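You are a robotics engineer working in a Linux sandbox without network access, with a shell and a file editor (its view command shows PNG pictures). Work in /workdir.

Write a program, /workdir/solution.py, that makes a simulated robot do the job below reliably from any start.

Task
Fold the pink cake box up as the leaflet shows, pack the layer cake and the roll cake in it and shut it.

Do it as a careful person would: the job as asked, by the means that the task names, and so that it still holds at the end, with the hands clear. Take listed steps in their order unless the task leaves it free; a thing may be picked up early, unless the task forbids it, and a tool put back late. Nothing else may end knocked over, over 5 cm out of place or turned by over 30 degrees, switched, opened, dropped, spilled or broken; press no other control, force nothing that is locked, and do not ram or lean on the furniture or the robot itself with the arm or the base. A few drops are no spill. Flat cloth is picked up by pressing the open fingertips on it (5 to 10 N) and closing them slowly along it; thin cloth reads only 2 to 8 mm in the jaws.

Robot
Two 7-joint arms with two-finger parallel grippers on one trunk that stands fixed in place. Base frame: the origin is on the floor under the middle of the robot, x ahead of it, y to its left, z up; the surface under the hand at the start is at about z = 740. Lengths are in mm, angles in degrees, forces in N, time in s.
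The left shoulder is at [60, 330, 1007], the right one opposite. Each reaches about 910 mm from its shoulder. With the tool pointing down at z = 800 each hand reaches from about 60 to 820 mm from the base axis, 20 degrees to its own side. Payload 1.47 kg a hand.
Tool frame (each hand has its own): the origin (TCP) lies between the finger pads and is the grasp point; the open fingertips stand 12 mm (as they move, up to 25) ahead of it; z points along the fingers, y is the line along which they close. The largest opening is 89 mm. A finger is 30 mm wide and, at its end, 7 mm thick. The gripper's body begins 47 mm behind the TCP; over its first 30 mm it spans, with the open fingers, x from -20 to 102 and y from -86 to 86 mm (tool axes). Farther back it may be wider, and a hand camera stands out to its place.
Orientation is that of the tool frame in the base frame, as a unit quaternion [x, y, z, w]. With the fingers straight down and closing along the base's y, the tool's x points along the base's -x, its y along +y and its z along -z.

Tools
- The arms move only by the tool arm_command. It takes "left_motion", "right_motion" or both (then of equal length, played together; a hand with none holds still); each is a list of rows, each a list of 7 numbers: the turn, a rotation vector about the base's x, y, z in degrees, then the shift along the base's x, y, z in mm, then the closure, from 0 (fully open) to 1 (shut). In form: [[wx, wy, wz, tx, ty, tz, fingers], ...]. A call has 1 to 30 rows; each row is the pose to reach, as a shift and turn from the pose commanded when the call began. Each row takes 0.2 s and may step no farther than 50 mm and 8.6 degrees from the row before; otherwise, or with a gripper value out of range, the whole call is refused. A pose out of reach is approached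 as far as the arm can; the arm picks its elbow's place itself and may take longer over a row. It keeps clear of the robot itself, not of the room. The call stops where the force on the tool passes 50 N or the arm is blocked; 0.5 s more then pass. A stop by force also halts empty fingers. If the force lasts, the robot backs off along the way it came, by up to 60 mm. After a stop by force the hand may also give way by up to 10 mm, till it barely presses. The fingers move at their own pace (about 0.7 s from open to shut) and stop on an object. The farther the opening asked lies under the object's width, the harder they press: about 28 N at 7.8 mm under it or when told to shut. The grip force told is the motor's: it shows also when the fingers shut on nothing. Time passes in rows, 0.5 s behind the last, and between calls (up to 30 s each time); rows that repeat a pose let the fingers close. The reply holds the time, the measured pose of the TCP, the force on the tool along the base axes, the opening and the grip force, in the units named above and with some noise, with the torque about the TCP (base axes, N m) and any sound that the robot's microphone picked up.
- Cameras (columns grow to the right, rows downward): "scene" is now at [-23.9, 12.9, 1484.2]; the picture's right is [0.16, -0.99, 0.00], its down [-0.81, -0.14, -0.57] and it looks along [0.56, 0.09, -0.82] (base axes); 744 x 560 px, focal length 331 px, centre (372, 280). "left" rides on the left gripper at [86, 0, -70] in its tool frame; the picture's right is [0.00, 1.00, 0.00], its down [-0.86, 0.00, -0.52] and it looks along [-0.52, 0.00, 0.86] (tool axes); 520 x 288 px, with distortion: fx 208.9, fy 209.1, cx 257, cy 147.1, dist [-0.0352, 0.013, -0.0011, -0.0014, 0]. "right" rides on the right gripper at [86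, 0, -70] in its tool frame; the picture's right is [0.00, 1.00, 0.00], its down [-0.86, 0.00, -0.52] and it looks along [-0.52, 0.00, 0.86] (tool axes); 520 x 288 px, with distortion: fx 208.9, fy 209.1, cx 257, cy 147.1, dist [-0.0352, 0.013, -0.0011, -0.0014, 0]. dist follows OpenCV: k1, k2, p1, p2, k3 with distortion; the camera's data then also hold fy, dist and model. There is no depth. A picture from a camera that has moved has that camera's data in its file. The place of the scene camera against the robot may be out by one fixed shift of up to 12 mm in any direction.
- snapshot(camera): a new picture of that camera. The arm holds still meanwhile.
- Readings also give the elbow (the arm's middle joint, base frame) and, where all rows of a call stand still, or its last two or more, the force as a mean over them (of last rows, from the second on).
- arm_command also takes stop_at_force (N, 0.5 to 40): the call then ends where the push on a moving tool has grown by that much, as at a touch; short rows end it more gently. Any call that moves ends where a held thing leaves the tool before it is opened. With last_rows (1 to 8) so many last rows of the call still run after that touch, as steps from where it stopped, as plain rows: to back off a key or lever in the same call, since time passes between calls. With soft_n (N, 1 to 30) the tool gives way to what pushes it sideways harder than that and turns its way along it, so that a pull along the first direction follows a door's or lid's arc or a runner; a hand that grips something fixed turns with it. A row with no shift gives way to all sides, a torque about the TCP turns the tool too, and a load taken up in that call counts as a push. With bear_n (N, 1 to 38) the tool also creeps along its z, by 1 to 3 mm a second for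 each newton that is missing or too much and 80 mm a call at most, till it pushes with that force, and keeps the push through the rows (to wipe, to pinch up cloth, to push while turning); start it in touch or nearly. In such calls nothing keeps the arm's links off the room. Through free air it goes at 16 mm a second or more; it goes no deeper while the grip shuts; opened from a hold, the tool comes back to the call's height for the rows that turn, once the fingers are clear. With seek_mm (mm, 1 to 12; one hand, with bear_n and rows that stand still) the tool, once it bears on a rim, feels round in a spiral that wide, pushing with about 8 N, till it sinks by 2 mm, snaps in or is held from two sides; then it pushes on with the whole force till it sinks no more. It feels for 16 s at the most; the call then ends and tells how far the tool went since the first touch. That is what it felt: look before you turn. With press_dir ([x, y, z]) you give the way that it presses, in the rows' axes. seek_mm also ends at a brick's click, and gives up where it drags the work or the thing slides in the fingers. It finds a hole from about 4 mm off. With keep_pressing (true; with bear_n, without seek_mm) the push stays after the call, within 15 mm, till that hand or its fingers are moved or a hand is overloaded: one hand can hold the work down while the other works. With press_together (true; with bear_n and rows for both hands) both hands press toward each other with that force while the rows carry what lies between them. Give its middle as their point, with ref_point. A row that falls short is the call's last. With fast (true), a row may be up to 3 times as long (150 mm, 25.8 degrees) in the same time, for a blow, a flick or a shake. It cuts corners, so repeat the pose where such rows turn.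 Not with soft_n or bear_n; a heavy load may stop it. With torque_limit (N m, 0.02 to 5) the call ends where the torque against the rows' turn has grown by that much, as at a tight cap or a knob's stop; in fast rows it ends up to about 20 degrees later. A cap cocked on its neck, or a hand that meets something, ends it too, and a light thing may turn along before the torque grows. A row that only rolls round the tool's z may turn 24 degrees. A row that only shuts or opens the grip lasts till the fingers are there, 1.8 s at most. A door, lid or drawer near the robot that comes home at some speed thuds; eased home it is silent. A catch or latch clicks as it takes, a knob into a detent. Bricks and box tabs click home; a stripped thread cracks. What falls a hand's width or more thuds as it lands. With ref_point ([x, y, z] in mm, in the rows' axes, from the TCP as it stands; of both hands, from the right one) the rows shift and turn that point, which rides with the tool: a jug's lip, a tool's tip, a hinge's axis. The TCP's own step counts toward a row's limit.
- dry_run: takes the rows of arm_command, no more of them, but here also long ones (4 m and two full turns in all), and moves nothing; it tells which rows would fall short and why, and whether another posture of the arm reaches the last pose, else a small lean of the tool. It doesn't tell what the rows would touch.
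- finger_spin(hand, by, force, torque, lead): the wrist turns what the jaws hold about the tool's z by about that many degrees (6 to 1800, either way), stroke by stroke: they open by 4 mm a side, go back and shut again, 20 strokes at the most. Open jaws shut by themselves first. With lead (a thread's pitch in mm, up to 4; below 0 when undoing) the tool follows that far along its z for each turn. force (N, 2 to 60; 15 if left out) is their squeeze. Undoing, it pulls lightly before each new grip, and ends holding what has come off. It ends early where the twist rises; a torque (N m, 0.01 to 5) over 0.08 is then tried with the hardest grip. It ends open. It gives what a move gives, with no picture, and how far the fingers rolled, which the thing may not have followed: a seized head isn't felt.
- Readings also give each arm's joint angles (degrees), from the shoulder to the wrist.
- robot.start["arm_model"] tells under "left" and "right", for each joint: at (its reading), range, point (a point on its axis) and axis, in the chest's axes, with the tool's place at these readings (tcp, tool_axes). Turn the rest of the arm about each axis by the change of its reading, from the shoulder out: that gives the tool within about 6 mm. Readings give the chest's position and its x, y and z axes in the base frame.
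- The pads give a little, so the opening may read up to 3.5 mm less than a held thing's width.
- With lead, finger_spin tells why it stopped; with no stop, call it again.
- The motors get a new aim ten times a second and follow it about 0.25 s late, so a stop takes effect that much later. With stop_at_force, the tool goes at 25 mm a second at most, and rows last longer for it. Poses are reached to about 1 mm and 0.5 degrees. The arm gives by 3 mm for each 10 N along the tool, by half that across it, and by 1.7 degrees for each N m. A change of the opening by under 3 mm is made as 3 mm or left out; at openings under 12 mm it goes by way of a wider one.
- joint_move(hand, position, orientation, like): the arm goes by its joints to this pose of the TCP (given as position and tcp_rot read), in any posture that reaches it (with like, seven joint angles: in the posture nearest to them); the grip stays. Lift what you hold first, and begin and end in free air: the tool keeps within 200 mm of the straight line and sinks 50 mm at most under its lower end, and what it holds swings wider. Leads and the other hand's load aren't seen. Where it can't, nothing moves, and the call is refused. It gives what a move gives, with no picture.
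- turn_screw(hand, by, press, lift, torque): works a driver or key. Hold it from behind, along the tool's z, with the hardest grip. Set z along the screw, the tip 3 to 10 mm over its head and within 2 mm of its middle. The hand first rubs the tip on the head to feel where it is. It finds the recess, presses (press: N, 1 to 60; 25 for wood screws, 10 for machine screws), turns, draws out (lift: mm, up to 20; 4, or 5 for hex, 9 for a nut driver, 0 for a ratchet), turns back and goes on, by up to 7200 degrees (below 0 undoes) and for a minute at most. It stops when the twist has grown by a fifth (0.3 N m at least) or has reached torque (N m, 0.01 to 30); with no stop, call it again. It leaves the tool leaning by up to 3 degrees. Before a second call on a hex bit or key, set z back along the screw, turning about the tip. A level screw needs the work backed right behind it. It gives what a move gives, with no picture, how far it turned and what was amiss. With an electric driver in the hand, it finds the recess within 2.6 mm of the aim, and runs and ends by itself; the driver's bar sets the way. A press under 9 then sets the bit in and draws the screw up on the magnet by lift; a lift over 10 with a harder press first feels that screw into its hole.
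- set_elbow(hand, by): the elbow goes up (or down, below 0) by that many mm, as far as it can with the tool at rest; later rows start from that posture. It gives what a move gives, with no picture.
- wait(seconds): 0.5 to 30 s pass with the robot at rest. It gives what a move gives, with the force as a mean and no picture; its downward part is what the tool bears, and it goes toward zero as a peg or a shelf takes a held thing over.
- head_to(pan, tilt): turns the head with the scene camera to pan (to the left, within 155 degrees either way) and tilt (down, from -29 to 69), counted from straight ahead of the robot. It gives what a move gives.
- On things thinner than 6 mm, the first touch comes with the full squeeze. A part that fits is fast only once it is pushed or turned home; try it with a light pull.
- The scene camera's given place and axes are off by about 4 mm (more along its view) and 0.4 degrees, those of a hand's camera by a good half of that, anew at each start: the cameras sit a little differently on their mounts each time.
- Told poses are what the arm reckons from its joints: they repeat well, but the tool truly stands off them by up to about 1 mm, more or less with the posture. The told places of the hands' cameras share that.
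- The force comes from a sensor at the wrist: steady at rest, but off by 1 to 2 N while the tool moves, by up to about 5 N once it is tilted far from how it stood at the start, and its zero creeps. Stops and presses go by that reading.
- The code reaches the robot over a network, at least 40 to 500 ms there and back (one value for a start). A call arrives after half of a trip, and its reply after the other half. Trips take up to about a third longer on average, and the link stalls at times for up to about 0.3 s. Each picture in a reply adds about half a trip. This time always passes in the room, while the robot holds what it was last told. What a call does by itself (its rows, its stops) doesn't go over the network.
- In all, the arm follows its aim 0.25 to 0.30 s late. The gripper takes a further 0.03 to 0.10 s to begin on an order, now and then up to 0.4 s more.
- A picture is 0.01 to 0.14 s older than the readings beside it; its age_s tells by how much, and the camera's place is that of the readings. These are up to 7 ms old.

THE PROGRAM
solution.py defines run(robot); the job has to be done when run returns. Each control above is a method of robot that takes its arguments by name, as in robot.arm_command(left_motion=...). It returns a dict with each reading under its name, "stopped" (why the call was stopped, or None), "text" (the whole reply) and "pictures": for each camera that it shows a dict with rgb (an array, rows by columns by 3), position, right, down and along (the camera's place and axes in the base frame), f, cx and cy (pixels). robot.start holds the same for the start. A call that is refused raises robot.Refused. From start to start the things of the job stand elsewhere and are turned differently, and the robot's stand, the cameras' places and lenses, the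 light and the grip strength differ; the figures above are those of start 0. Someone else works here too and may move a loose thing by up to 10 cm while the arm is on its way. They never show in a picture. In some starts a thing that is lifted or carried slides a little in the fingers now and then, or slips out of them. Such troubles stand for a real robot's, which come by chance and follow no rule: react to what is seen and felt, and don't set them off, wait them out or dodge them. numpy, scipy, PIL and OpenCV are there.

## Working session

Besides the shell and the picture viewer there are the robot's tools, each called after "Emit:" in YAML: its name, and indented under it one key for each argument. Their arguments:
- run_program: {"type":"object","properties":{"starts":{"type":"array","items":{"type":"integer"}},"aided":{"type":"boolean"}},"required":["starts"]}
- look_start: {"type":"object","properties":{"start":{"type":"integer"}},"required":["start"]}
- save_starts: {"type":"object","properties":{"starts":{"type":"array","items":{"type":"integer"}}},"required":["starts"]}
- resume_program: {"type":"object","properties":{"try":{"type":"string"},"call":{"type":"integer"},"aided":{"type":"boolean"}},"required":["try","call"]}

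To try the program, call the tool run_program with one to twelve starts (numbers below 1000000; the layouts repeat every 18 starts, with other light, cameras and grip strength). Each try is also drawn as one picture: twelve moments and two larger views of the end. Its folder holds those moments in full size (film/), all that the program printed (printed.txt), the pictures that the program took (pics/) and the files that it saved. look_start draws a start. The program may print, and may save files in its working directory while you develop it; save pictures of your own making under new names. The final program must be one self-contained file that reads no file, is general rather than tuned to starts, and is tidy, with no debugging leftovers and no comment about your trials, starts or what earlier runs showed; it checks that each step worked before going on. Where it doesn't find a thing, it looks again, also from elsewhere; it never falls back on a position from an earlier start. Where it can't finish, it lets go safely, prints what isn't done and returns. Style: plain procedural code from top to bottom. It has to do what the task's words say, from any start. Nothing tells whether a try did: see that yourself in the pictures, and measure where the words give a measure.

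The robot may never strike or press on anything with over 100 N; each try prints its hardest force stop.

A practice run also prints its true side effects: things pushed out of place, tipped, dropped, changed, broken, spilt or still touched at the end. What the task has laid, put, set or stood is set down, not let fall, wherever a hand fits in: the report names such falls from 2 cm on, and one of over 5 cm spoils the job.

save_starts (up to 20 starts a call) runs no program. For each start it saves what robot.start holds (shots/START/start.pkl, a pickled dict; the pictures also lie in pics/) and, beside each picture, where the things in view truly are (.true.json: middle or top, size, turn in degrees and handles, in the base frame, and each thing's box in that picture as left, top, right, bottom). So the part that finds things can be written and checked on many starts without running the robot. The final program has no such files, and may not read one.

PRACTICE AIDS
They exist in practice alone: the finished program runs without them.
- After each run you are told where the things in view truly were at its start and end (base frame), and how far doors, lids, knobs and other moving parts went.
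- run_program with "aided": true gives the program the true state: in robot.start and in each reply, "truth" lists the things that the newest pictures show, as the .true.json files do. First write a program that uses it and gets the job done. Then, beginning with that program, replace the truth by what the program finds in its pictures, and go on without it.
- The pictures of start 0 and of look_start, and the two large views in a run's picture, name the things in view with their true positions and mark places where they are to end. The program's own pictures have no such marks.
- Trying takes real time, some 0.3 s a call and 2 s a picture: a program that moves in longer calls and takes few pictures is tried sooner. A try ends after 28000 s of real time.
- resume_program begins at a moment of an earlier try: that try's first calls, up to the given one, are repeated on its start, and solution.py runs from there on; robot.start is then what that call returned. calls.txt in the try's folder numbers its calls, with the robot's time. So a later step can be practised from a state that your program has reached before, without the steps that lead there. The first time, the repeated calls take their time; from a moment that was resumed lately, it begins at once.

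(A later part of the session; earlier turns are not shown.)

```bash
cd /workdir && cat src/e_steps.py
```

```text
# ---------------------------------------------------------------- laying the blank out

def push_board(s, name, direction, distance):
    """Pushes a board along one of its axes with two fingertips."""
    board = state['boards'][name]
    half = np.abs(direction @ turn(board[3])[:, :2]) @ BOARD_SIZE / 2
    yaw = s * ((s * np.degrees(np.arctan2(direction[1], direction[0])) + 135) % 180 - 135)
    start = vec(*board[:2], 5) - direction * (half + 28)
    poses = [start + (0, 0, 110), start, start + direction * (12.5 + distance), start + direction * distance,
             start + direction * distance + (0, 0, 110)]
    goals = [waypoint(tip, down(yaw), 55, (0, 0, 0)) for tip in poses]
    play({s: goals[:1]})
    play({s: goals[1:]}, mm=10)


def uncover(name):
    """Pushes a board that lies on the blank off it, the shortest way, while the other hand holds the blank."""
    board, outline = state['boards'][name], placed(BLANK, state['pose'])
    s = 1 if board[1] > state['pose'][1] else -1
    directions = [turn(board[3] + quarter)[:, 0] for quarter in (0, 90, 180, 270)]
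    distance, direction = next((d, way) for d in range(4, 400, 4) for way in directions
                               if gap(outline, board + np.r_[way * d, 0], BOARD_SIZE) > 8)
    path(-s, [((0, -s * 20, 60), down(), 0)])
    press(-s, 0, -s * 20, down(), 0, 6)
    push_board(s, name, direction, distance)
    state['pushes'].append((s, name, direction, distance))
    shift(-s, vec(0, 0, 80))
    state['boards'][name] = find_cake(name)


def overhang(v):
    """How far the front wall juts over the table's edge, all across a finger at v."""
    return state['edge'] - placed(vec((-121.5, v - 8), (-121.5, v + 8)), state['pose'])[:, 0].max()


def lifting_place():
    """The v at which the front wall juts out best for a finger to get under it."""
    return min((-70, -55, -40, -25, 25, 40, 55, 70), key=lambda v: abs(overhang(v) - 24) + 0.05 * abs(abs(v) - 50))


def drag():
    """Strokes the blank toward the table's edge with light fingertips, of whose way it follows about half."""
    pose, way = state['pose'], np.clip(max(overhang(50), overhang(-50)) - 24, -70, 40)
    move = max((vec(way, aside, 0) for aside in range(-40, 41, 4)),
               key=lambda move: sum(min(room(pose + share * move), 10) for share in (0.2, 0.5, 1.2)) - 0.05 * abs(move[1]))
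    path(-1, [((70, 0, 60), down(), 89)])
    press(-1, 70, 0, down(), 89, 1.5)
    position, R, _ = state[-1]
    play({-1: [(position + 2 * move, R, 89)]}, mm=12)
    shift(-1, vec(0, 0, 50))


# ---------------------------------------------------------------- front and back

def raise_front():
    """Folds the overhanging front wall from below, far past upright because it springs back."""
    v = lifting_place()
    wrist_y = placed(vec(-270, v), state['pose'])[1]
    s, R = 1 if wrist_y < 0 else -1, down(0, 35, np.interp(wrist_y, (-190, -70, 70, 190), (-25, 0, 0, 25)))

    def under(angle, reach, depth=0):
        c, n = cos_sin(angle)
        return vec(-63.6 - reach * c, v, reach * n) + depth * R[:, 2] - 15.5 * R[:, 0], R
    path(-s, [((45, 0.6 * v, 60), lean(0, 10, -s * 10))])
    press(-s, 45, 0.6 * v, lean(0, 10, -s * 10), 0, 9)
    swing(s, waypoint((-150, v, 100), R))
    path(s, [under(0, 65, -30), under(0, 65, 18), under(0, 60, 18)], mm=20)
    path(s, [under(t, 59, 18) for t in range(5, 51, 5)] + [under(t, 43) for t in np.linspace(58, 148, 16)])
    call('wait', seconds=20)
    path(s, [under(110, 46), under(75, 50), ((-100, v, 80), R), ((-110, s * 110, 130), down())])
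    shift(-s, vec(0, 0, 100))


def front_pose(s, h, opening=0, u=-63.6):
    return vec(u, s * 35, h), down(-s * 90), opening


def pinch_front(s):
    path(s, [front_pose(s, 110, 49, -73), front_pose(s, 30, 49, -73)])
    path(s, [front_pose(s, 30, 27, -66), front_pose(s, 31)], hold=3)
    holds(s, 1, 3.5, 'the front wall')


def holds(s, least, most, what):
    if not least < reading(s, 'gripper_width') < most:
        raise RuntimeError('the %s hand does not hold %s' % (HAND[s], what))


def carry(s, pose):
    state['pose'] = pose
    path(s, [front_pose(s, 31.5)], mm=25, deg=5, hold=1, loaded=True)
    holds(s, 1, 3.5, 'the front wall')


def release_front(s):
    path(s, [front_pose(s, 30.5), front_pose(s, 31, 44, -66)], hold=2)
    path(s, [front_pose(s, 110, 44, -68)])


def move_box(pose):
    pinch_front(-1)
    carry(-1, pose)
    release_front(-1)


def behind_lid(s, angle, v=71):
    """Shut fingers reaching in from the side, under the tuck flap as lid and back wall turn up together."""
    c, n = cos_sin(angle)
    gap_under = 20 * abs(c) + 10 * n
    tip = vec(63.6 + 208 * c + gap_under * n, s * v, 208 * n - gap_under * c - np.interp(angle, (60, 100), (11, 0)))
    return tip, down(-s * np.interp(angle, (30, 70), (100, 90)), 50)


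def lift_lid(pose):
    """Tips the blank over the table's edge, so that the other hand gets under the lid and can bend it up."""
    def tipped(angle, opening=0, back=0):
        tip, R, _ = front_pose(-1, 31)
        return rot((0, -1, 0), angle) @ (tip - R[:, 2] * back), rot((0, -1, 0), angle) @ R, opening
    pinch_front(-1)
    carry(-1, pose)
    tip, R = vec(274, 58, 25), down(-102, 68)
    swing(1, waypoint(tip + (0, 60, 110), R))
    path(-1, [tipped(t) for t in (4, 8, 12, 15, 18)], hold=1, loaded=True)
    holds(-1, 1, 3.5, 'the front wall')
    path(1, [(tip + (10, 60, 50), R), (tip + (9, 45, 8), R), (tip, R)], mm=20)
    path(-1, [tipped(t) for t in (15, 13, 11.5)], hold=1)
    path(-1, [tipped(11.5, 36)], hold=2)
    path(-1, [tipped(11.5, 36, 60), ((10, -10, 85), lean(90, -20)), ((30, -10, 25), lean(90, -20))])
    path(-1, [((30, -10, -3), lean(90, -20))], mm=6)
    path(1, [behind_lid(1, t) for t in (*range(25, 97, 5), 85, 70, 55, 40, 28)]
         + [behind_lid(1, 28, 125), behind_lid(1, 50, 200)])
    shift(-1, vec(0, 0, 110))


def hold_side(s):
    """Presses a flat side wall onto the table with open fingers."""
    R = lean(s * 90, 0, s * 14)
    path(s, [((0, s * 205, 90), R, 89)])
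    press(s, 0, s * 188, R, 89, 4.5)


def raise_back():
    hold_side(-1)
    path(1, [behind_lid(1, 50, 200), behind_lid(1, 20, 130), behind_lid(1, 20)])
    path(1, [behind_lid(1, t) for t in range(25, 151, 5)])
    call('wait', seconds=25)
    path(1, [behind_lid(1, t) for t in (135, 120, 105, 90, 75, 62)] + [behind_lid(1, 62, 200)])
    shift(-1, vec(0, 0, 110))


def against(name, folds, u, v, R, half=(15.5, 10)):
    """Shut fingertips that touch the outside of a panel at this point of it."""
    point, axes = on_panel(name, folds, u, v)
    return point - axes[:, 2] * (1 + np.abs(axes[:, 2] @ R[:, :2]) @ half), R


def fold_ears(s):
    """Folds the ears of both walls right over, so that they spring back to a little inside the side's line."""
    def ear(wall, angle):
        name = '%s %s ear' % (HAND[s], wall)
        if wall == 'back':
            R, leaning, u = lean(s * 20, np.interp(angle, (0, 90), (-15, -30)), s * 52), (78, 86, 80, 70), 87.6
        else:
            R, leaning, u = lean(-s * 60, 0, s * 10), (78, 88, 84, 74), -87.6
        return against(name, {wall: np.interp(angle, (0, 30, 90, 160), leaning), name: angle}, u, s * 133.4, R)
    hold_side(-s)
    for wall, ways_in, ways_out in (('back', ((20, 70, 80), (20, 40, 28), (20, 0, 0)), ((-35, 0, 10), (-60, 20, 55))),
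                                    ('front', ((-20, 0, 75), (-20, 0, 0)), ((25, 0, 10), (25, 0, 60)))):
        tip, R = ear(wall, 0)
        path(s, [(tip + vec(*way) * (1, s, 1), R) for way in ways_in] + [ear(wall, t) for t in range(0, 171, 10)])
        call('wait', seconds=2)
        tip, R = ear(wall, 170)
        path(s, [(tip + vec(*way) * (1, s, 1), R) for way in ways_out])
    path(s, [((-60, s * 170, 110), R)])
    shift(-s, vec(0, 0, 110))


# ---------------------------------------------------------------- the side walls

def beside(s, corner, slant, opening=0):
    """Jaws across side s, slanting outward; corner is the (v, h) of the outer fingertip's pad."""
    c, n = cos_sin(slant)
    R = rot((-s, 0, 0), slant) @ lean(0, -np.interp(slant, (40, 65), (13, 0)))
    return vec(-32, s * (corner[0] - opening / 2 * c), corner[1] + opening / 2 * n), R, opening


def tipped_up(v, h, tilt):
    """Where a point gets to when the box is tipped about its far bottom edge."""
    c, n = cos_sin(tilt)
    return vec(-95.8 + (v + 95.8) * c - h * n, (v + 95.8) * n + h * c)


def under_side(s, v, h, tilt):
    return beside(s, tipped_up(v, h, tilt) + 7 * vec(*cos_sin(70)) * (1, -1), 70)


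def rolling(s, angle):
    """One finger stays outside the wall while the other takes the inner wall over its top.

    It pushes close to the two creases at first, so that the outer one of them gives way before the inner one.
    """
    reach = np.interp(angle, (50, 90, 115, 140, 155), (22, 17, 17, 36, 48))
    c, n = cos_sin(angle)
    inner = vec(np.interp(angle, (0, 90, 180), (96.8, 93, 90)) - reach * n, np.interp(angle, (0, 90, 180), (59, 60, 59)) + reach * c)
    outer = vec(97.5, min(46, inner[1]))
    across = inner - outer
    return beside(s, outer, np.degrees(np.arctan2(across[1], -across[0])), np.linalg.norm(across))


def roll_inner_wall(s):
    """Rolls the raised wall's inner half over the ears and seats its tabs. True if it then stands firm."""
    path(s, [beside(s, (98, 46), 80, opening) for opening in (0, 17, 34, 34)])
    path(s, [rolling(s, t) for t in range(15, 146, 5)])
    call('wait', seconds=10)
    path(s, [rolling(s, t) for t in (150, 155, 160)])
    path(s, [beside(s, (93.5, 13), 0)], hold=4)
    path(s, [beside(s, (98, 14), 0, 10)], hold=5)
    path(s, [beside(s, (105, 16), 0, 24)], hold=3)
    path(s, [beside(s, (105, 72), 0, 24), beside(s, (93, 72), 0)], hold=2)
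    unloaded = reading(s, 'force')[2]
    path(s, [beside(s, (93, 64), 0), beside(s, (93, 57.5), 0)], mm=4, hold=8)
    firm = reading(s, 'force')[2] > unloaded + 5
    path(s, [beside(s, (93, 110), 0), beside(s, (200, 130), 0)])
    return firm


def fold_side(s):
    """Raises a side wall and rolls it over the ears.

    The other hand holds the far side, by its ears or by its finished wall, and tips the box
    so that the fingers get under the flat wall.
    """
    walled, side = -s in state['walled'], HAND[s]

    def clamp(h, opening=0, tilt=0, v=93.4):
        v, h = tipped_up(-v, h + (22.2 if walled else 2.2), tilt)
        return vec(4, s * v, h), rot((s, 0, 0), tilt) @ lean(s * 180, -8), opening

    def outside(angle, reach, tilt=0):
        c, n = cos_sin(angle)
        return under_side(s, 95.8 + reach * c + n, 1 + reach * n - c, tilt)
    tip, R, opening = clamp(4, 36, v=94)
    way_in = [(tip + (-70, -s * 20, 120), down(s * 90), opening)] + [
        (tip + offset, R, opening) for offset in ((-40, 0, 100), (-8, 0, 60), (0, 0, 4))]
    aside = ((0, s * 230, 165), down(-s * 45, 30))
    path(-s, way_in)
    if not walled:
        path(-s, [(tip - (0, 0, 4), R, opening)], mm=3)
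        path(s, [aside, behind_lid(s, 58, 200)] + [behind_lid(s, t) for t in (58, 65, 75, 85, 89, 92)])
    path(-s, [clamp(1.5, 26), clamp(2.5, 16), clamp(3)], hold=3)
    holds(-s, *((5, 8) if walled else (1, 3.5)), 'the far side')
    if not walled:
        path(s, [behind_lid(s, 80), behind_lid(s, 70), behind_lid(s, 70, 200), aside])

    path(s, [beside(s, (250, 120), 50), under_side(s, 240, -18, 12)])
    path(-s, [clamp(3.5, 0, 12)], mm=10, deg=3, hold=1, loaded=True)
    path(s, [under_side(s, v, h, 12) for v, h in ((203, -14), (200, 0), (192, 24), (176, 42), (155, 48))], mm=15)
    stages = ((45, 62, 9), (55, 52, 5), (65, 48, 2), (72, 47, 0), (80, 47, 0), (90, 47, 0))
    play({-s: [waypoint(*clamp(3.5 if tilt else 2.5, 0, tilt)) for _, _, tilt in stages],
          s: [waypoint(*outside(*stage)) for stage in stages]}, mm=6, deg=2)
    state['folds'].update({side + ' outer': 50, side + ' top': 40, side + ' inner': 55})
    for again in (False, True, True):
        if again:
            path(s, [beside(s, (200, 90), 50)] + [outside(t, 47) for t in (25, 45, 60, 72, 80, 90)], mm=15)
        if roll_inner_wall(s):
            state['walled'].add(s)
            break
    path(-s, [clamp(8, 40, v=94)], hold=2)
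    path(-s, way_in[2::-1])


# ---------------------------------------------------------------- the lid's flaps

def fold_tuck():
    """Creases the tuck flap only a little past square: its spring is what keeps the lid shut."""
    def grip(angle, opening=0, out=0):
        point, axes = on_panel('tuck', {'back': 90, 'tuck': angle}, 272.7, -66)
        z = unit(vec(0, 1, 0) - 0.2 * axes[:, 0])
        x = unit(z * (axes[:, 0] @ z) - axes[:, 0])
        return point - z * out, np.column_stack([x, np.cross(z, x), z]), opening
    pinch_front(1)
    path(-1, [((20, -220, 220), lean(0, 0, -70), 44), grip(0, 44, 130), grip(0, 44, 60), grip(0, 44)])
    path(-1, [grip(0)], hold=3)
    holds(-1, 1, 3.5, 'the tuck flap')
    path(-1, [grip(t) for t in (*range(5, 101, 5), *range(95, 59, -5))])
    path(-1, [grip(60, 36)], hold=2)
    path(-1, [grip(60, 36, 110), ((40, -220, 190), lean(0, 0, -60))])
    release_front(1)


def fold_wing(s):
    """Folds a wing of the lid right over, so that it springs back to square."""
    name = HAND[s] + ' wing'

    def wing(angle):
        folds = {'back': np.interp(angle, (60, 160), (90, 86.5)), 'lid': np.interp(angle, (0, 20, 90, 160), (0, 8, 0, -6)), name: angle}
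        return against(name, folds, 163, s * 119.5, lean(s * 20, np.interp(angle, (0, 90), (0, -30)), s * 52))
    pinch_front(-s)
    tip, R = wing(0)
    path(s, [(tip + (20, s * 80, 40), R), (tip + (20, 0, 0), R)] + [wing(t) for t in range(0, 171, 10)])
    call('wait', seconds=10)
    tip, R = wing(170)
    path(s, [(tip + (-35, 0, 0), R), (tip + (-65, s * 15, 5), R), ((-30, s * 200, 140), R)])
    release_front(-s)


# ---------------------------------------------------------------- the cakes

GRIP_NEEDED = {'layer cake': 2.1, 'roll cake': 1.4}
TIPS_ABOVE_FOOT = {'layer cake': 6, 'roll cake': 11}


def squeeze(s, name):
    """Grips a cake between the open fingers without crushing it.

    The jaws' drive may press on past the opening asked. So the cake gets light squeezes first, and one that the drive
    has deepened enough is kept. Only a drive that keeps to the opening asked is told to grip firmly.
    """
    position, R, _ = state[s]
    light = CAKE_SIZE[1] - 4.4
    for last in [False] * 7 + [True]:
        play({s: [(position, R, 47)]}, hold=2)
        play({s: [(position, R, light - 5 * last)]}, hold=6)
        force, deepened = grip_force(s), reading(s, 'gripper_width') < light - 0.5
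        if deepened and force > GRIP_NEEDED[name]:
            return
        if force < (GRIP_NEEDED[name] - 0.2 if deepened else 0.6):
            light -= 1
    raise RuntimeError('the fingers do not feel the ' + name)


def grasp(s, name, place):
    """Comes down on a cake, looking again on the way, and grips it."""
    def over(height, opening):
        return waypoint((*place[:2], height), down(s * ((s * place[3] + 135) % 180 - 135)), opening, (0, 0, 0))
    height = 135
    for _ in range(6):
        play({s: [over(height, 70)]}, hold=2)
        seen = cake_in(photograph(HAND[s]), name, place, (130, 130), 3)
        if seen is None:
            raise RuntimeError('the hand camera does not show the ' + name)
        steady, place = np.linalg.norm(seen[:2] - place[:2]) < 7, seen
        if steady and height == 66:
            break
        height = 66 if steady or height == 135 else 135
    else:
        raise RuntimeError('the %s does not stay in place' % name)
    play({s: [over(56, 64)]})
    play({s: [over(20, 64), over(3, 64)]}, mm=6, stop_at_force=2.5)
    if tips_height(s) > BOARD_HEIGHT + 12:
        raise RuntimeError('the fingers came down on top of the ' + name)
    foot = BOARD_HEIGHT if tips_height(s) > 6 else 0
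    play({s: [over(foot + TIPS_ABOVE_FOOT[name], 47)]})
    squeeze(s, name)


def hold_offset(s, name):
    """How far the held cake lies off the fingers' middle, along the tool's x."""
    position, R = measured(s)
    guess = vec(*position[:2], TABLE + tips_height(s) - TIPS_ABOVE_FOOT[name], np.degrees(np.arctan2(R[1, 0], R[0, 0])))
    seen = cake_in(photograph(HAND[s]), name, guess, (40, 40))
    if not holds_cake(s):
        raise RuntimeError('the %s is not in the fingers' % name)
    return 0 if seen is None else (seen[:3] - position) @ R[:, 0]


def stow(s, name, u):
    """Takes a lifted cake round the lid's wing, lowers it into the box and lets go."""
    R, floor = down(-s * 90), 2.5 + TIPS_ABOVE_FOOT[name]

    def carry_by(*stops, **options):
        return path(s, [((u, v, floor + up), R, state[s][2]) for u, v, up in stops], loaded=True, **options)
    u_now, v_now = in_box_frame(measured(s)[0])
    carry_by((u_now, s * max(abs(v_now), 215), 40), (-60, s * 215, 40), mm=25, deg=7, hold=1)
    pose, _, filled = box_in(photograph('scene'), {})
    if filled < WELL_SEEN:
        raise RuntimeError('the box is not to be seen')
    state['pose'], v = pose, s * hold_offset(s, name)
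    carry_by((-66, s * 200, 82), (-66, v, 82), (-26, v, 80), (-22, v, 64), mm=22, hold=1)
    carry_by((u - 2, v, 40), (u, v, 20), (u, v, 0), mm=15, stop_at_force=5)
    if tips_height(s) > floor + 10:
        raise RuntimeError('something is in the way of the ' + name)
    shift(s, vec(0, 0, 0), 44, hold=3)
    path(s, [((u, v, 46), R, 44)], mm=12)
    path(s, [((-24, v, 70), R, 44), ((-66, v, 100), R), ((-66, s * 150, 130), R)])


def pack(name, u):
    """Sets a cake down across the box, or else back where it was."""
    place = find_cake(name)
    s = 1 if place[1] > state['pose'][1] else -1
    grasp(s, name, place)
    home, R, opening = state[s]
    try:
        shift(s, vec(0, 0, 30), mm=10, loaded=True)
        stow(s, name, u)
    except RuntimeError:
        if holds_cake(s):
            u_now, v_now = in_box_frame(measured(s)[0])
            way_out = ((u_now - 6, v_now), (-66, v_now), (-66, s * 215)) if abs(v_now) < 200 else ()
            path(s, [((*stop, 96), down(-s * 90), opening) for stop in way_out], mm=22, loaded=True)
            play({s: [(home + (0, 0, up), R, opening) for up in (40, 20, 0)]}, mm=20, hold=1, loaded=True)
        raise


def push_cake_back(name):
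    """Pushes a cake to the back of the box, where the lid leaves the hand no room to set it down.

    The right hand bears on a side wall meanwhile. The left fingers feel their way down past the front wall.
    """
    v, R = in_box_frame(state['packed'][name])[1], down(90)
    path(-1, [beside(-1, (200, 130), 50), beside(-1, (85, 76), 62)])
    if not path(-1, [beside(-1, (85, 52), 62)], stop_at_force=3):
        raise RuntimeError('the side wall was not felt')
    shift(-1, vec(0, 0, -2))
    path(1, [((-66, 150, 120), R), ((-66, v, 100), R), ((-42, v, 70), R), ((-42, v, 52), R)], mm=25)
    if all(path(1, [((u, v, 47), R), ((u, v, 27), R)], stop_at_force=4) for u in range(-50, -37, 3)):
        raise RuntimeError('there is no room for the fingers before the ' + name)
    path(1, [((-34, v, 27), R), ((14, v, 24), lean(90, -14)), ((4, v, 27), lean(90, -14))], mm=8)
    path(1, [((-24, v, 70), R), ((-66, v, 100), R), ((-66, 150, 130), R)])
    path(-1, [beside(-1, (90, 80), 62), beside(-1, (200, 130), 50)])


# ---------------------------------------------------------------- shutting

def tuck_in(s):
    """One hand swings the tuck flap in past the front wall while the other rolls the lid down."""
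    R = lean(-s * 90, -55)

    def on_tuck(lid, tuck, reach=36):
        return against('tuck', {'back': 90, 'lid': lid, 'tuck': tuck}, 245.7 + reach, 0, R, (15.5, 7))

    def on_lid(lid, back=0):
        """The fingers stand behind the hinge and stop the box from sliding; their knuckle holds the lid."""
        c, n = cos_sin(lid - 32)
        return vec(64.6 + back + 18 * n + 11 * c, 0, 59.5 - 18 * c + 11 * n), lean(s * 90, 32 - lid)
    swing(s, waypoint((-140, 0, 230), R))
    path(s, [((-140, 0, 70), R), ((-110, 0, 40), R), ((-73, 0, 32), R)], mm=30)
    path(-s, [((130, -s * 190, 110), down(s * 90)), ((130, -s * 120, 50), down(s * 90)), on_lid(32, 54)])
    path(-s, [on_lid(t) for t in (32, 40, 48, 55)], mm=8, deg=3)
    path(s, [((-135, 0, 60), R), ((-135, 0, 160), R), on_tuck(55, 0)])
    path(s, [on_tuck(55, t) for t in range(20, 115, 4)], mm=4)
    stages = ((60, 114), (64, 114), (68, 112, 30), (72, 104, 22), (76, 60, 22))
    play({-s: [waypoint(*on_lid(stage[0])) for stage in stages], s: [waypoint(*on_tuck(*stage)) for stage in stages]}, mm=3, deg=1.5)
    path(s, [((-135, 0, 60), R)])
    path(-s, [on_lid(84)], deg=2)
    shift(-s, vec(0, 0, 50))
    path(-s, [((60, -s * 60, 170), down(s * 90))])
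    path(s, [((-140, 0, 230), R)])
    swing(s, park_pose(s))


def shut_lid():
    """Tucks the flap in unless it is in, then holds the lid home for a while so that its crease sets."""
    s = 1 if state['pose'][1] < 0 else -1
    if not folded('lid', 66):
        tuck_in(s)
    path(-s, [((-45, 0, 150), down(s * 90)), ((-45, 0, 85), down(s * 90))])
    path(-s, [((-45, 0, 56), down(s * 90))], mm=3, stop_at_force=10)
    call('wait', seconds=10)
    shift(-s, vec(0, 0, 110))
```

```bash
cd /workdir && cat src/f_run.py src/dev.py; cat build.sh rs.py
```

```text
# ---------------------------------------------------------------- the job

def attempt(what, step, arguments, done, expected=(), tries=3):
    """Does a step, looks at the box and does the step again until done() holds."""
    state['task'] = what
    for _ in range(tries):
        try:
            step(*arguments)
            park(*HAND)
        except (RuntimeError, state['robot'].Refused) as trouble:
            print('Trouble while trying to %s: %s' % (what, trouble))
            retreat()
        look(expected)
        if done():
            return
    raise RuntimeError('it did not work in %d tries' % tries)


def folded(name, least, most=180):
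    return least <= state['folds'].get(name, 0) <= most


def near(pose, mm, degrees):
    return bool(np.all(np.abs(state['pose'] - pose) <= (*np.broadcast_to(mm, 2), degrees)))


def juts_out():
    return 17 < overhang(lifting_place()) < max(32, state['edge'] - 215)


def ears_folded(s):
    """Seen from the robot an ear lies before other card, so the hand's camera checks from the side."""
    names = HAND[s] + ' front ear', HAND[s] + ' back ear'
    state['folds'][names[0]] = 0
    state['folds'][names[0]] = box_in(photograph(HAND[s]), {names[0]: 92}, 16, 0)[1][names[0]]
    return all(folded(name, 70, 125) for name in names)


def lay_out():
    """Finds everything, frees the blank and drags it until its front wall overhangs the table."""
    call('head_to', pan=0, tilt=57)
    stand_aside()
    look(span=280, swing_by=90)
    attempt('measure the blank', survey, (), lambda: 'edge' in state)
    state['boards'] = {name: find_cake(name) for name in CAKE_HEIGHT}
    for name in CAKE_HEIGHT:
        def clear():
            return gap(placed(BLANK, state['pose']), state['boards'][name], BOARD_SIZE) > -4
        if not clear():
            attempt('push the board off the blank', uncover, (name,), clear)
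    if not juts_out():
        attempt('drag the blank to the edge', drag, (), juts_out, tries=10)


def fold_box():
    attempt('raise the front wall', raise_front, (), lambda: folded('front', 60, 110), {'front': 83})
    pose = roomy_pose([state['edge'] + 2], 0, 90, hands=area(232, 365, 0, 262))
    attempt('lift the lid', lift_lid, (pose,), lambda: folded('back', 22), {'back': 34, 'lid': 0})
    pose = roomy_pose(np.maximum(state['edge'] + 72, np.arange(360, 421, 10)), 0, 12, area(-65, 65, -216, 216),
                      np.vstack([area(-124, 120, -312, 312), area(-92, 72, -396, 396), area(232, 300, 50, 200)]))
    attempt('move the box off the edge', move_box, (pose,), lambda: near(pose, 20, 5), {'back': 34})
    attempt('raise the back wall', raise_back, (), lambda: folded('back', 72, 100), {'back': 81, 'lid': 0})
    for s, side in HAND.items():
        ears = {side + ' front ear': 92, side + ' back ear': 90}
        attempt('fold the %s ears' % side, fold_ears, (s,), lambda: ears_folded(s),
                {**ears, 'back': 75, 'front': 68})
    attempt('straighten the front wall', move_box, (pose,), lambda: near(pose, 20, 5), {'front': 87, 'back': 75})
    for s, side in HAND.items():
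        wall = {side + ' outer': 90, side + ' top': 90, side + ' inner': 90, side + ' front ear': 90, side + ' back ear': 90}
        attempt('fold the %s wall' % side, fold_side, (s,),
                lambda: s in state['walled'] and folded(side + ' outer', 80), {**wall, 'back': 89})
    pose = roomy_pose([max(state['edge'] + 115, 450)], 0, 60, area(-65, 80, -140, 140), area(-130, 120, -200, 200))
    attempt('move the box back', move_box, (pose,), lambda: near(pose, 20, 5), {'back': 89})
    attempt('fold the tuck flap', fold_tuck, (), lambda: folded('tuck', 30), {'tuck': 49, 'back': 87, 'lid': 0})
    for s, side in HAND.items():
        attempt('fold the %s wing' % side, fold_wing, (s,), lambda: folded(side + ' wing', 87),
                {side + ' wing': 90, 'back': 84, 'lid': -2})


def packed(name, least_u, most_u):
    """Whether the cake lies across the box, with its middle within these bounds."""
    x, y, yaw = state['pose']
    seen = cake_in(photograph('scene'), name, vec(x, y, TABLE + 2, yaw + 90), (64, 40))
    if seen is None:
        return False
    state['packed'][name] = seen
    u, v = in_box_frame(seen)
    return least_u < u < most_u and abs(v) < 26 and abs((seen[3] - yaw) % 180 - 90) < 20


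def lid_shut():
    """Seen from above a lid that stands ajar looks shut, so a hand's camera checks from the side."""
    path(1, [((-22, 230, 50), lean(0, 0, 55))], hold=2)
    view = photograph('left')
    park(1)

    def folds(lid):
        return {**state['folds'], 'lid': lid, 'tuck': np.interp(lid, (62, 72), (55, 90))}
    fits = [fit(view, 'card', lambda numbers: box_faces(numbers[:3], folds(numbers[3])), (*state['pose'], lid),
                (4, 4, 1, 6), vec(2, 2, 2, 0.5)) for lid in (90, 75, 50, 20)]
    numbers, _, filled = max(fits, key=lambda found: found[1])
    state['folds'] = folds(numbers[3])
    look()
    return filled > WELL_SEEN and folded('lid', 89)


def pack_and_shut():
    for s, name, direction, distance in state['pushes'][::-1]:
        if distance > 25:
            attempt('push the board back', push_board, (s, name, -direction, distance), lambda: True)
    attempt('pack the layer cake', pack, ('layer cake', -10), lambda: packed('layer cake', -45, 52), tries=5)
    attempt('push the layer cake back', push_cake_back, ('layer cake',), lambda: packed('layer cake', 34, 52))
    attempt('pack the roll cake', pack, ('roll cake', -19), lambda: packed('roll cake', -45, 5), tries=5)
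    attempt('shut the lid', shut_lid, (), lid_shut, {'lid': 85, 'tuck': 90, 'back': 90}, tries=5)


def run(robot):
    state.clear()
    state.update(robot=robot, reading=robot.start, task='find the things', pose=vec(480, 0, 0), folds={},
                 correction=np.zeros(4), pushes=[], walled=set(), woods={}, packed={})
    for s in HAND:
        state[s] = (*measured(s), 89)
    try:
        lay_out()
        fold_box()
        pack_and_shut()
        print('The box is folded, packed and shut.')
    except (RuntimeError, robot.Refused) as trouble:
        print('Not done: could not %s (%s); the steps after it are left undone.' % (state['task'], trouble))
        retreat()


# ---- practice overlay
import json, pickle, builtins, time
np.set_printoptions(precision=1, suppress=True, linewidth=200)
LOG = []
def print(*a, **k):
    text = ' '.join(map(str, a))
    open('dev.txt', 'a').write(text + '\n')
    if LOUD or text.startswith(('Trouble', 'Not', 'The', 'FAIL', 'done')): builtins.print(text[:170])
LOUD = False
NAMES = {'front wall': 'front', 'back wall': 'back', 'lid': 'lid', 'tuck flap': 'tuck'}
for _s in ('left', 'right'):
    NAMES.update({_s + ' ' + a: _s + ' ' + b for a, b in (('front ear', 'front ear'), ('back ear', 'back ear'), ('lid wing', 'wing'), ('outer wall', 'outer'), ('wall top', 'top'), ('inner wall', 'inner'))})
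TRUE = {'folds': {}}
def short(k): return ''.join(w[0] for w in k.split()).upper() if ' ' in k else k
_call = call
def call(control, **a):
    r = _call(control, **a)
    if r.get('stopped') and 'as much as' not in r['stopped']: print('   [stop]', state['task'], r['stopped'][:110])
    if 'short' in r['text']: print('   [short]', state['task'], control, [re.findall(r'[^\n]*short[^\n]*', r['text'])[0][:230]], [np.round(r[h + '_position']).tolist() for h in HAND.values() if h + '_motion' in a])
    return r
class Spy:
    def __init__(self, robot): self.robot = robot
    def __getattr__(self, k): return getattr(self.robot, k)
    def snapshot(self, **a):
        r = self.robot.snapshot(**a)
        t = r.get('truth') or []
        t = t.get('things', t) if isinstance(t, dict) else t
        T = {x['name'].replace('pink cake box ', ''): x for x in t}
        TRUE['folds'] = {NAMES[k]: v['now'] for k, v in T.items() if k in NAMES}
        if 'pink cake box' in T:
            b = T['pink cake box']; TRUE['pose'] = vec(*b['centre'][:2], (b['yaw'] + 270) % 360 - 180); TRUE['tilt'] = b['tilt']
        for k in CAKE_HEIGHT:
            if k in T: TRUE[k] = vec(*T[k]['centre'][:2], T[k]['foot_top_z'][0], T[k]['yaw'])
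        LOG.append(pickle.loads(pickle.dumps(dict(task=state['task'], camera=a['camera'], true=TRUE, time=state['reading']['time_s'], state={k: v for k, v in state.items() if k not in ('robot', 'reading')}))))
        pickle.dump(LOG, open('log.pkl', 'wb'))
        return r
_run = run
def run(robot): _run(Spy(robot))
_look = look
def look(expected=(), **k):
    _look(expected, **k)
    LOG[-1]['expected'] = dict(expected); LOG[-1]['after'] = dict(pose=state['pose'].copy(), folds=dict(state['folds'])); pickle.dump(LOG, open('log.pkl', 'wb'))
    if 'pose' in TRUE:
        print('%4d' % state['reading']['time_s'], state['task'][:18], TRUE['pose'], 'err', state['pose'] - TRUE['pose'], ' '.join('%s=%.0f/%.0f' % (short(n), TRUE['folds'].get(n, np.nan), state['folds'][n]) for n in dict(expected)))
        if USE_TRUTH and 'edge' in state: state['pose'] = TRUE['pose'].copy(); state['folds'].update({**dict(expected), **TRUE['folds']})
    else: print('%4d' % state['reading']['time_s'], state['task'][:18], state['pose'], ' '.join('%s=%.0f' % (short(n), state['folds'][n]) for n in dict(expected)))
_survey = survey
def survey():
    _survey(); print('     survey', state['pose'] - TRUE.get('pose', 0), 'edge %.1f' % state['edge'], 'corr', state['correction'])
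_cake_in = cake_in
def cake_in(view, name, *a):
    p = _cake_in(view, name, *a)
    if name in TRUE:
        e = None if p is None else p - TRUE[name]
        if e is not None: e[3] = (e[3] + 90) % 180 - 90
        print('     ', LOG[-1]['camera'], name[:5], TRUE[name], 'err', e)
    return p
_ears = ears_folded
def ears_folded(s):
    ok = _ears(s); print('      front ear by hand %.0f' % state['folds'][HAND[s] + ' front ear']); return ok

_gf = grip_force
def grip_force(s):
    f = _gf(s); print('        F %.1f at %.1f/%.1f' % (f, reading(s, 'gripper_width'), state[s][2])); return f
_grasp = grasp
def grasp(s, name, place):
    f = reading(s, 'gripper_force'); _grasp(s, name, place); print('      grip %.1f at %.1f/%.1f tips %.1f (shut %.0f)' % (reading(s, 'gripper_force'), reading(s, 'gripper_width'), state[s][2], tips_height(s), f))

def resume(robot, run_name, time_s, openings=(0, 0)):
    L = pickle.load(open('/workdir/runs/%s/log.pkl' % run_name, 'rb'))
    l = [l for l in L if l['time'] <= time_s + 0.5][-1]
    state.clear(); state.update(l['state']); state.update(robot=Spy(robot), reading=robot.start)
    for s, o in zip(HAND, openings): state[s] = (*measured(s), o)
def trace(pictures=()):
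    global call
    inner = call
    def call(control, **a):
        r = inner(control, **a); out = '%5.1f %s' % (r['time_s'], control[:3])
        for s, h in HAND.items():
            p, R = measured(s); B = turn(state['pose'][2]); w = r[h + '_gripper_width']
            tip = (p + R[:, 2] * tip_ahead(w) - (*state['pose'][:2], TABLE)) @ B
            if h + '_motion' in a or control != 'arm_command':
                e = ''
                if h + '_motion' in a:
                    m = a[h + '_motion'][-1]; e = 'e%s r%.1f' % ((p - state[s][0] - m[3:6]).round(1), np.degrees(np.linalg.norm(rotation_between(Rotation.from_rotvec(np.radians(m[:3])).as_matrix() @ state[s][1], R))))
                out += ' | %s %s w%.1f %s q%s' % (h[0], tip.round(), w, e, np.round(r[h + '_joint angles']).astype(int).tolist())
            out += ' F%s%s' % (h[0], np.round(r[h + '_force']).astype(int).tolist())
        t = r.get('truth') or []; t = t.get('things', t) if isinstance(t, dict) else t
        print(out, ' '.join('%s=%.0f' % (short(NAMES[x['name'][14:]]), x['now']) for x in t if x['name'][14:] in NAMES and NAMES[x['name'][14:]] in pictures))
        return r
def angles(names=None):
    t = state['reading'].get('truth') or []; t = t.get('things', t) if isinstance(t, dict) else t
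    d = {NAMES[x['name'][14:]]: x['now'] for x in t if x['name'][14:] in NAMES}
    b = [x for x in t if x['name'] == 'pink cake box']
    return ' '.join('%s=%.0f' % (short(k), d[k]) for k in sorted(d) if names is None or k in names) + (' box%s t%s' % (b[0]['centre'], b[0]['tilt']) if b else '')
def step(s, pose, names=None, **k):
    path(s, [pose], **k); p, R = measured(s)
    print(np.round(pose[0][1:]), 'o%.0f/%.1f' % (pose[2] if len(pose) > 2 else 0, reading(s, 'gripper_width')), 'e', (p - state[s][0])[1:], 'F', np.round(reading(s, 'force')), angles(names))

def say(w, s=1, names=None):
    print('      ', w, 'w %.1f' % reading(s, 'gripper_width'), np.round(reading(s, 'force')), angles(names or [HAND[s] + k for k in (' top', ' inner', ' back ear', ' front ear', ' outer')] + ['front']))
_ls = lid_shut
def lid_shut():
    ok = _ls(); t = LOG[-2]['true']['folds']; print('   side view: lid %.1f' % state['folds']['lid'], ok, 'true', t.get('lid'), t.get('tuck'), t.get('front')); return ok
#!/bin/bash
cd /workdir/src; cat a_geom.py b_arm.py c_eyes.py d_find.py e_steps.py f_run.py > ../solution.py
if [ -n "$1" ]; then cat dev.py >> ../solution.py; echo "USE_TRUTH = $1" >> ../solution.py; fi
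if [ -n "$2" ]; then cat ../$2 >> ../solution.py; fi
cd ..; python3 -c "exec(open('solution.py').read())"
"""rs.py RUN 'first task' ['task to stop at'] [extra.py]: builds solution.py to resume a run at a task"""
import sys, pickle, os
run, first = sys.argv[1:3]; last = sys.argv[3] if len(sys.argv) > 3 else ''
L = pickle.load(open(f'runs/{run}/log.pkl', 'rb'))
k = next((i for i, l in enumerate(L) if l['task'] == first), len(L)) - 1
t = L[k]['time']
calls = [l.split() for l in open(f'runs/{run}/calls.txt') if l[0].isdigit() or l.strip()[:1].isdigit()]
n = next(int(c[0]) for c in calls if c[3] == 'snapshot' and float(c[1]) >= t - 0.05)
open('tmp/resume.py', 'w').write(f'''
_attempt = attempt
class Enough(Exception): pass
def attempt(what, *a, **k):
    if what == {first!r}: SKIP.clear()
    if what == {last!r}: raise Enough
    if not SKIP: _attempt(what, *a, **k)
SKIP = [1]; LOUD = True
def run(robot):
    L = pickle.load(open('/workdir/runs/{run}/log.pkl', 'rb'))[:{k + 1}]; LOG.extend(L)
    state.clear(); state.update(L[-1]['state']); state.update(robot=Spy(robot), reading=robot.start)
    state.setdefault('woods', {{}}); state.setdefault('packed', {{}})
    if 'after' in L[-1]: state.update(L[-1]['after'])
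    else: state['pose'] = L[-1]['true']['pose']; state['folds'].update(L[-1].get('expected', {{}}))
    if 'push the layer' in {first!r}: packed('layer cake', 0, 0)
    try:
        fold_box(); pack_and_shut(); print('done')
    except Enough: pass
    except RuntimeError as e: print('FAILED', state['task'], e); retreat()
''' + (open(sys.argv[4]).read() if len(sys.argv) > 4 else ''))
os.system('./build.sh False tmp/resume.py'); print('call', n, 't', t, 'after', L[k]['task'])
```

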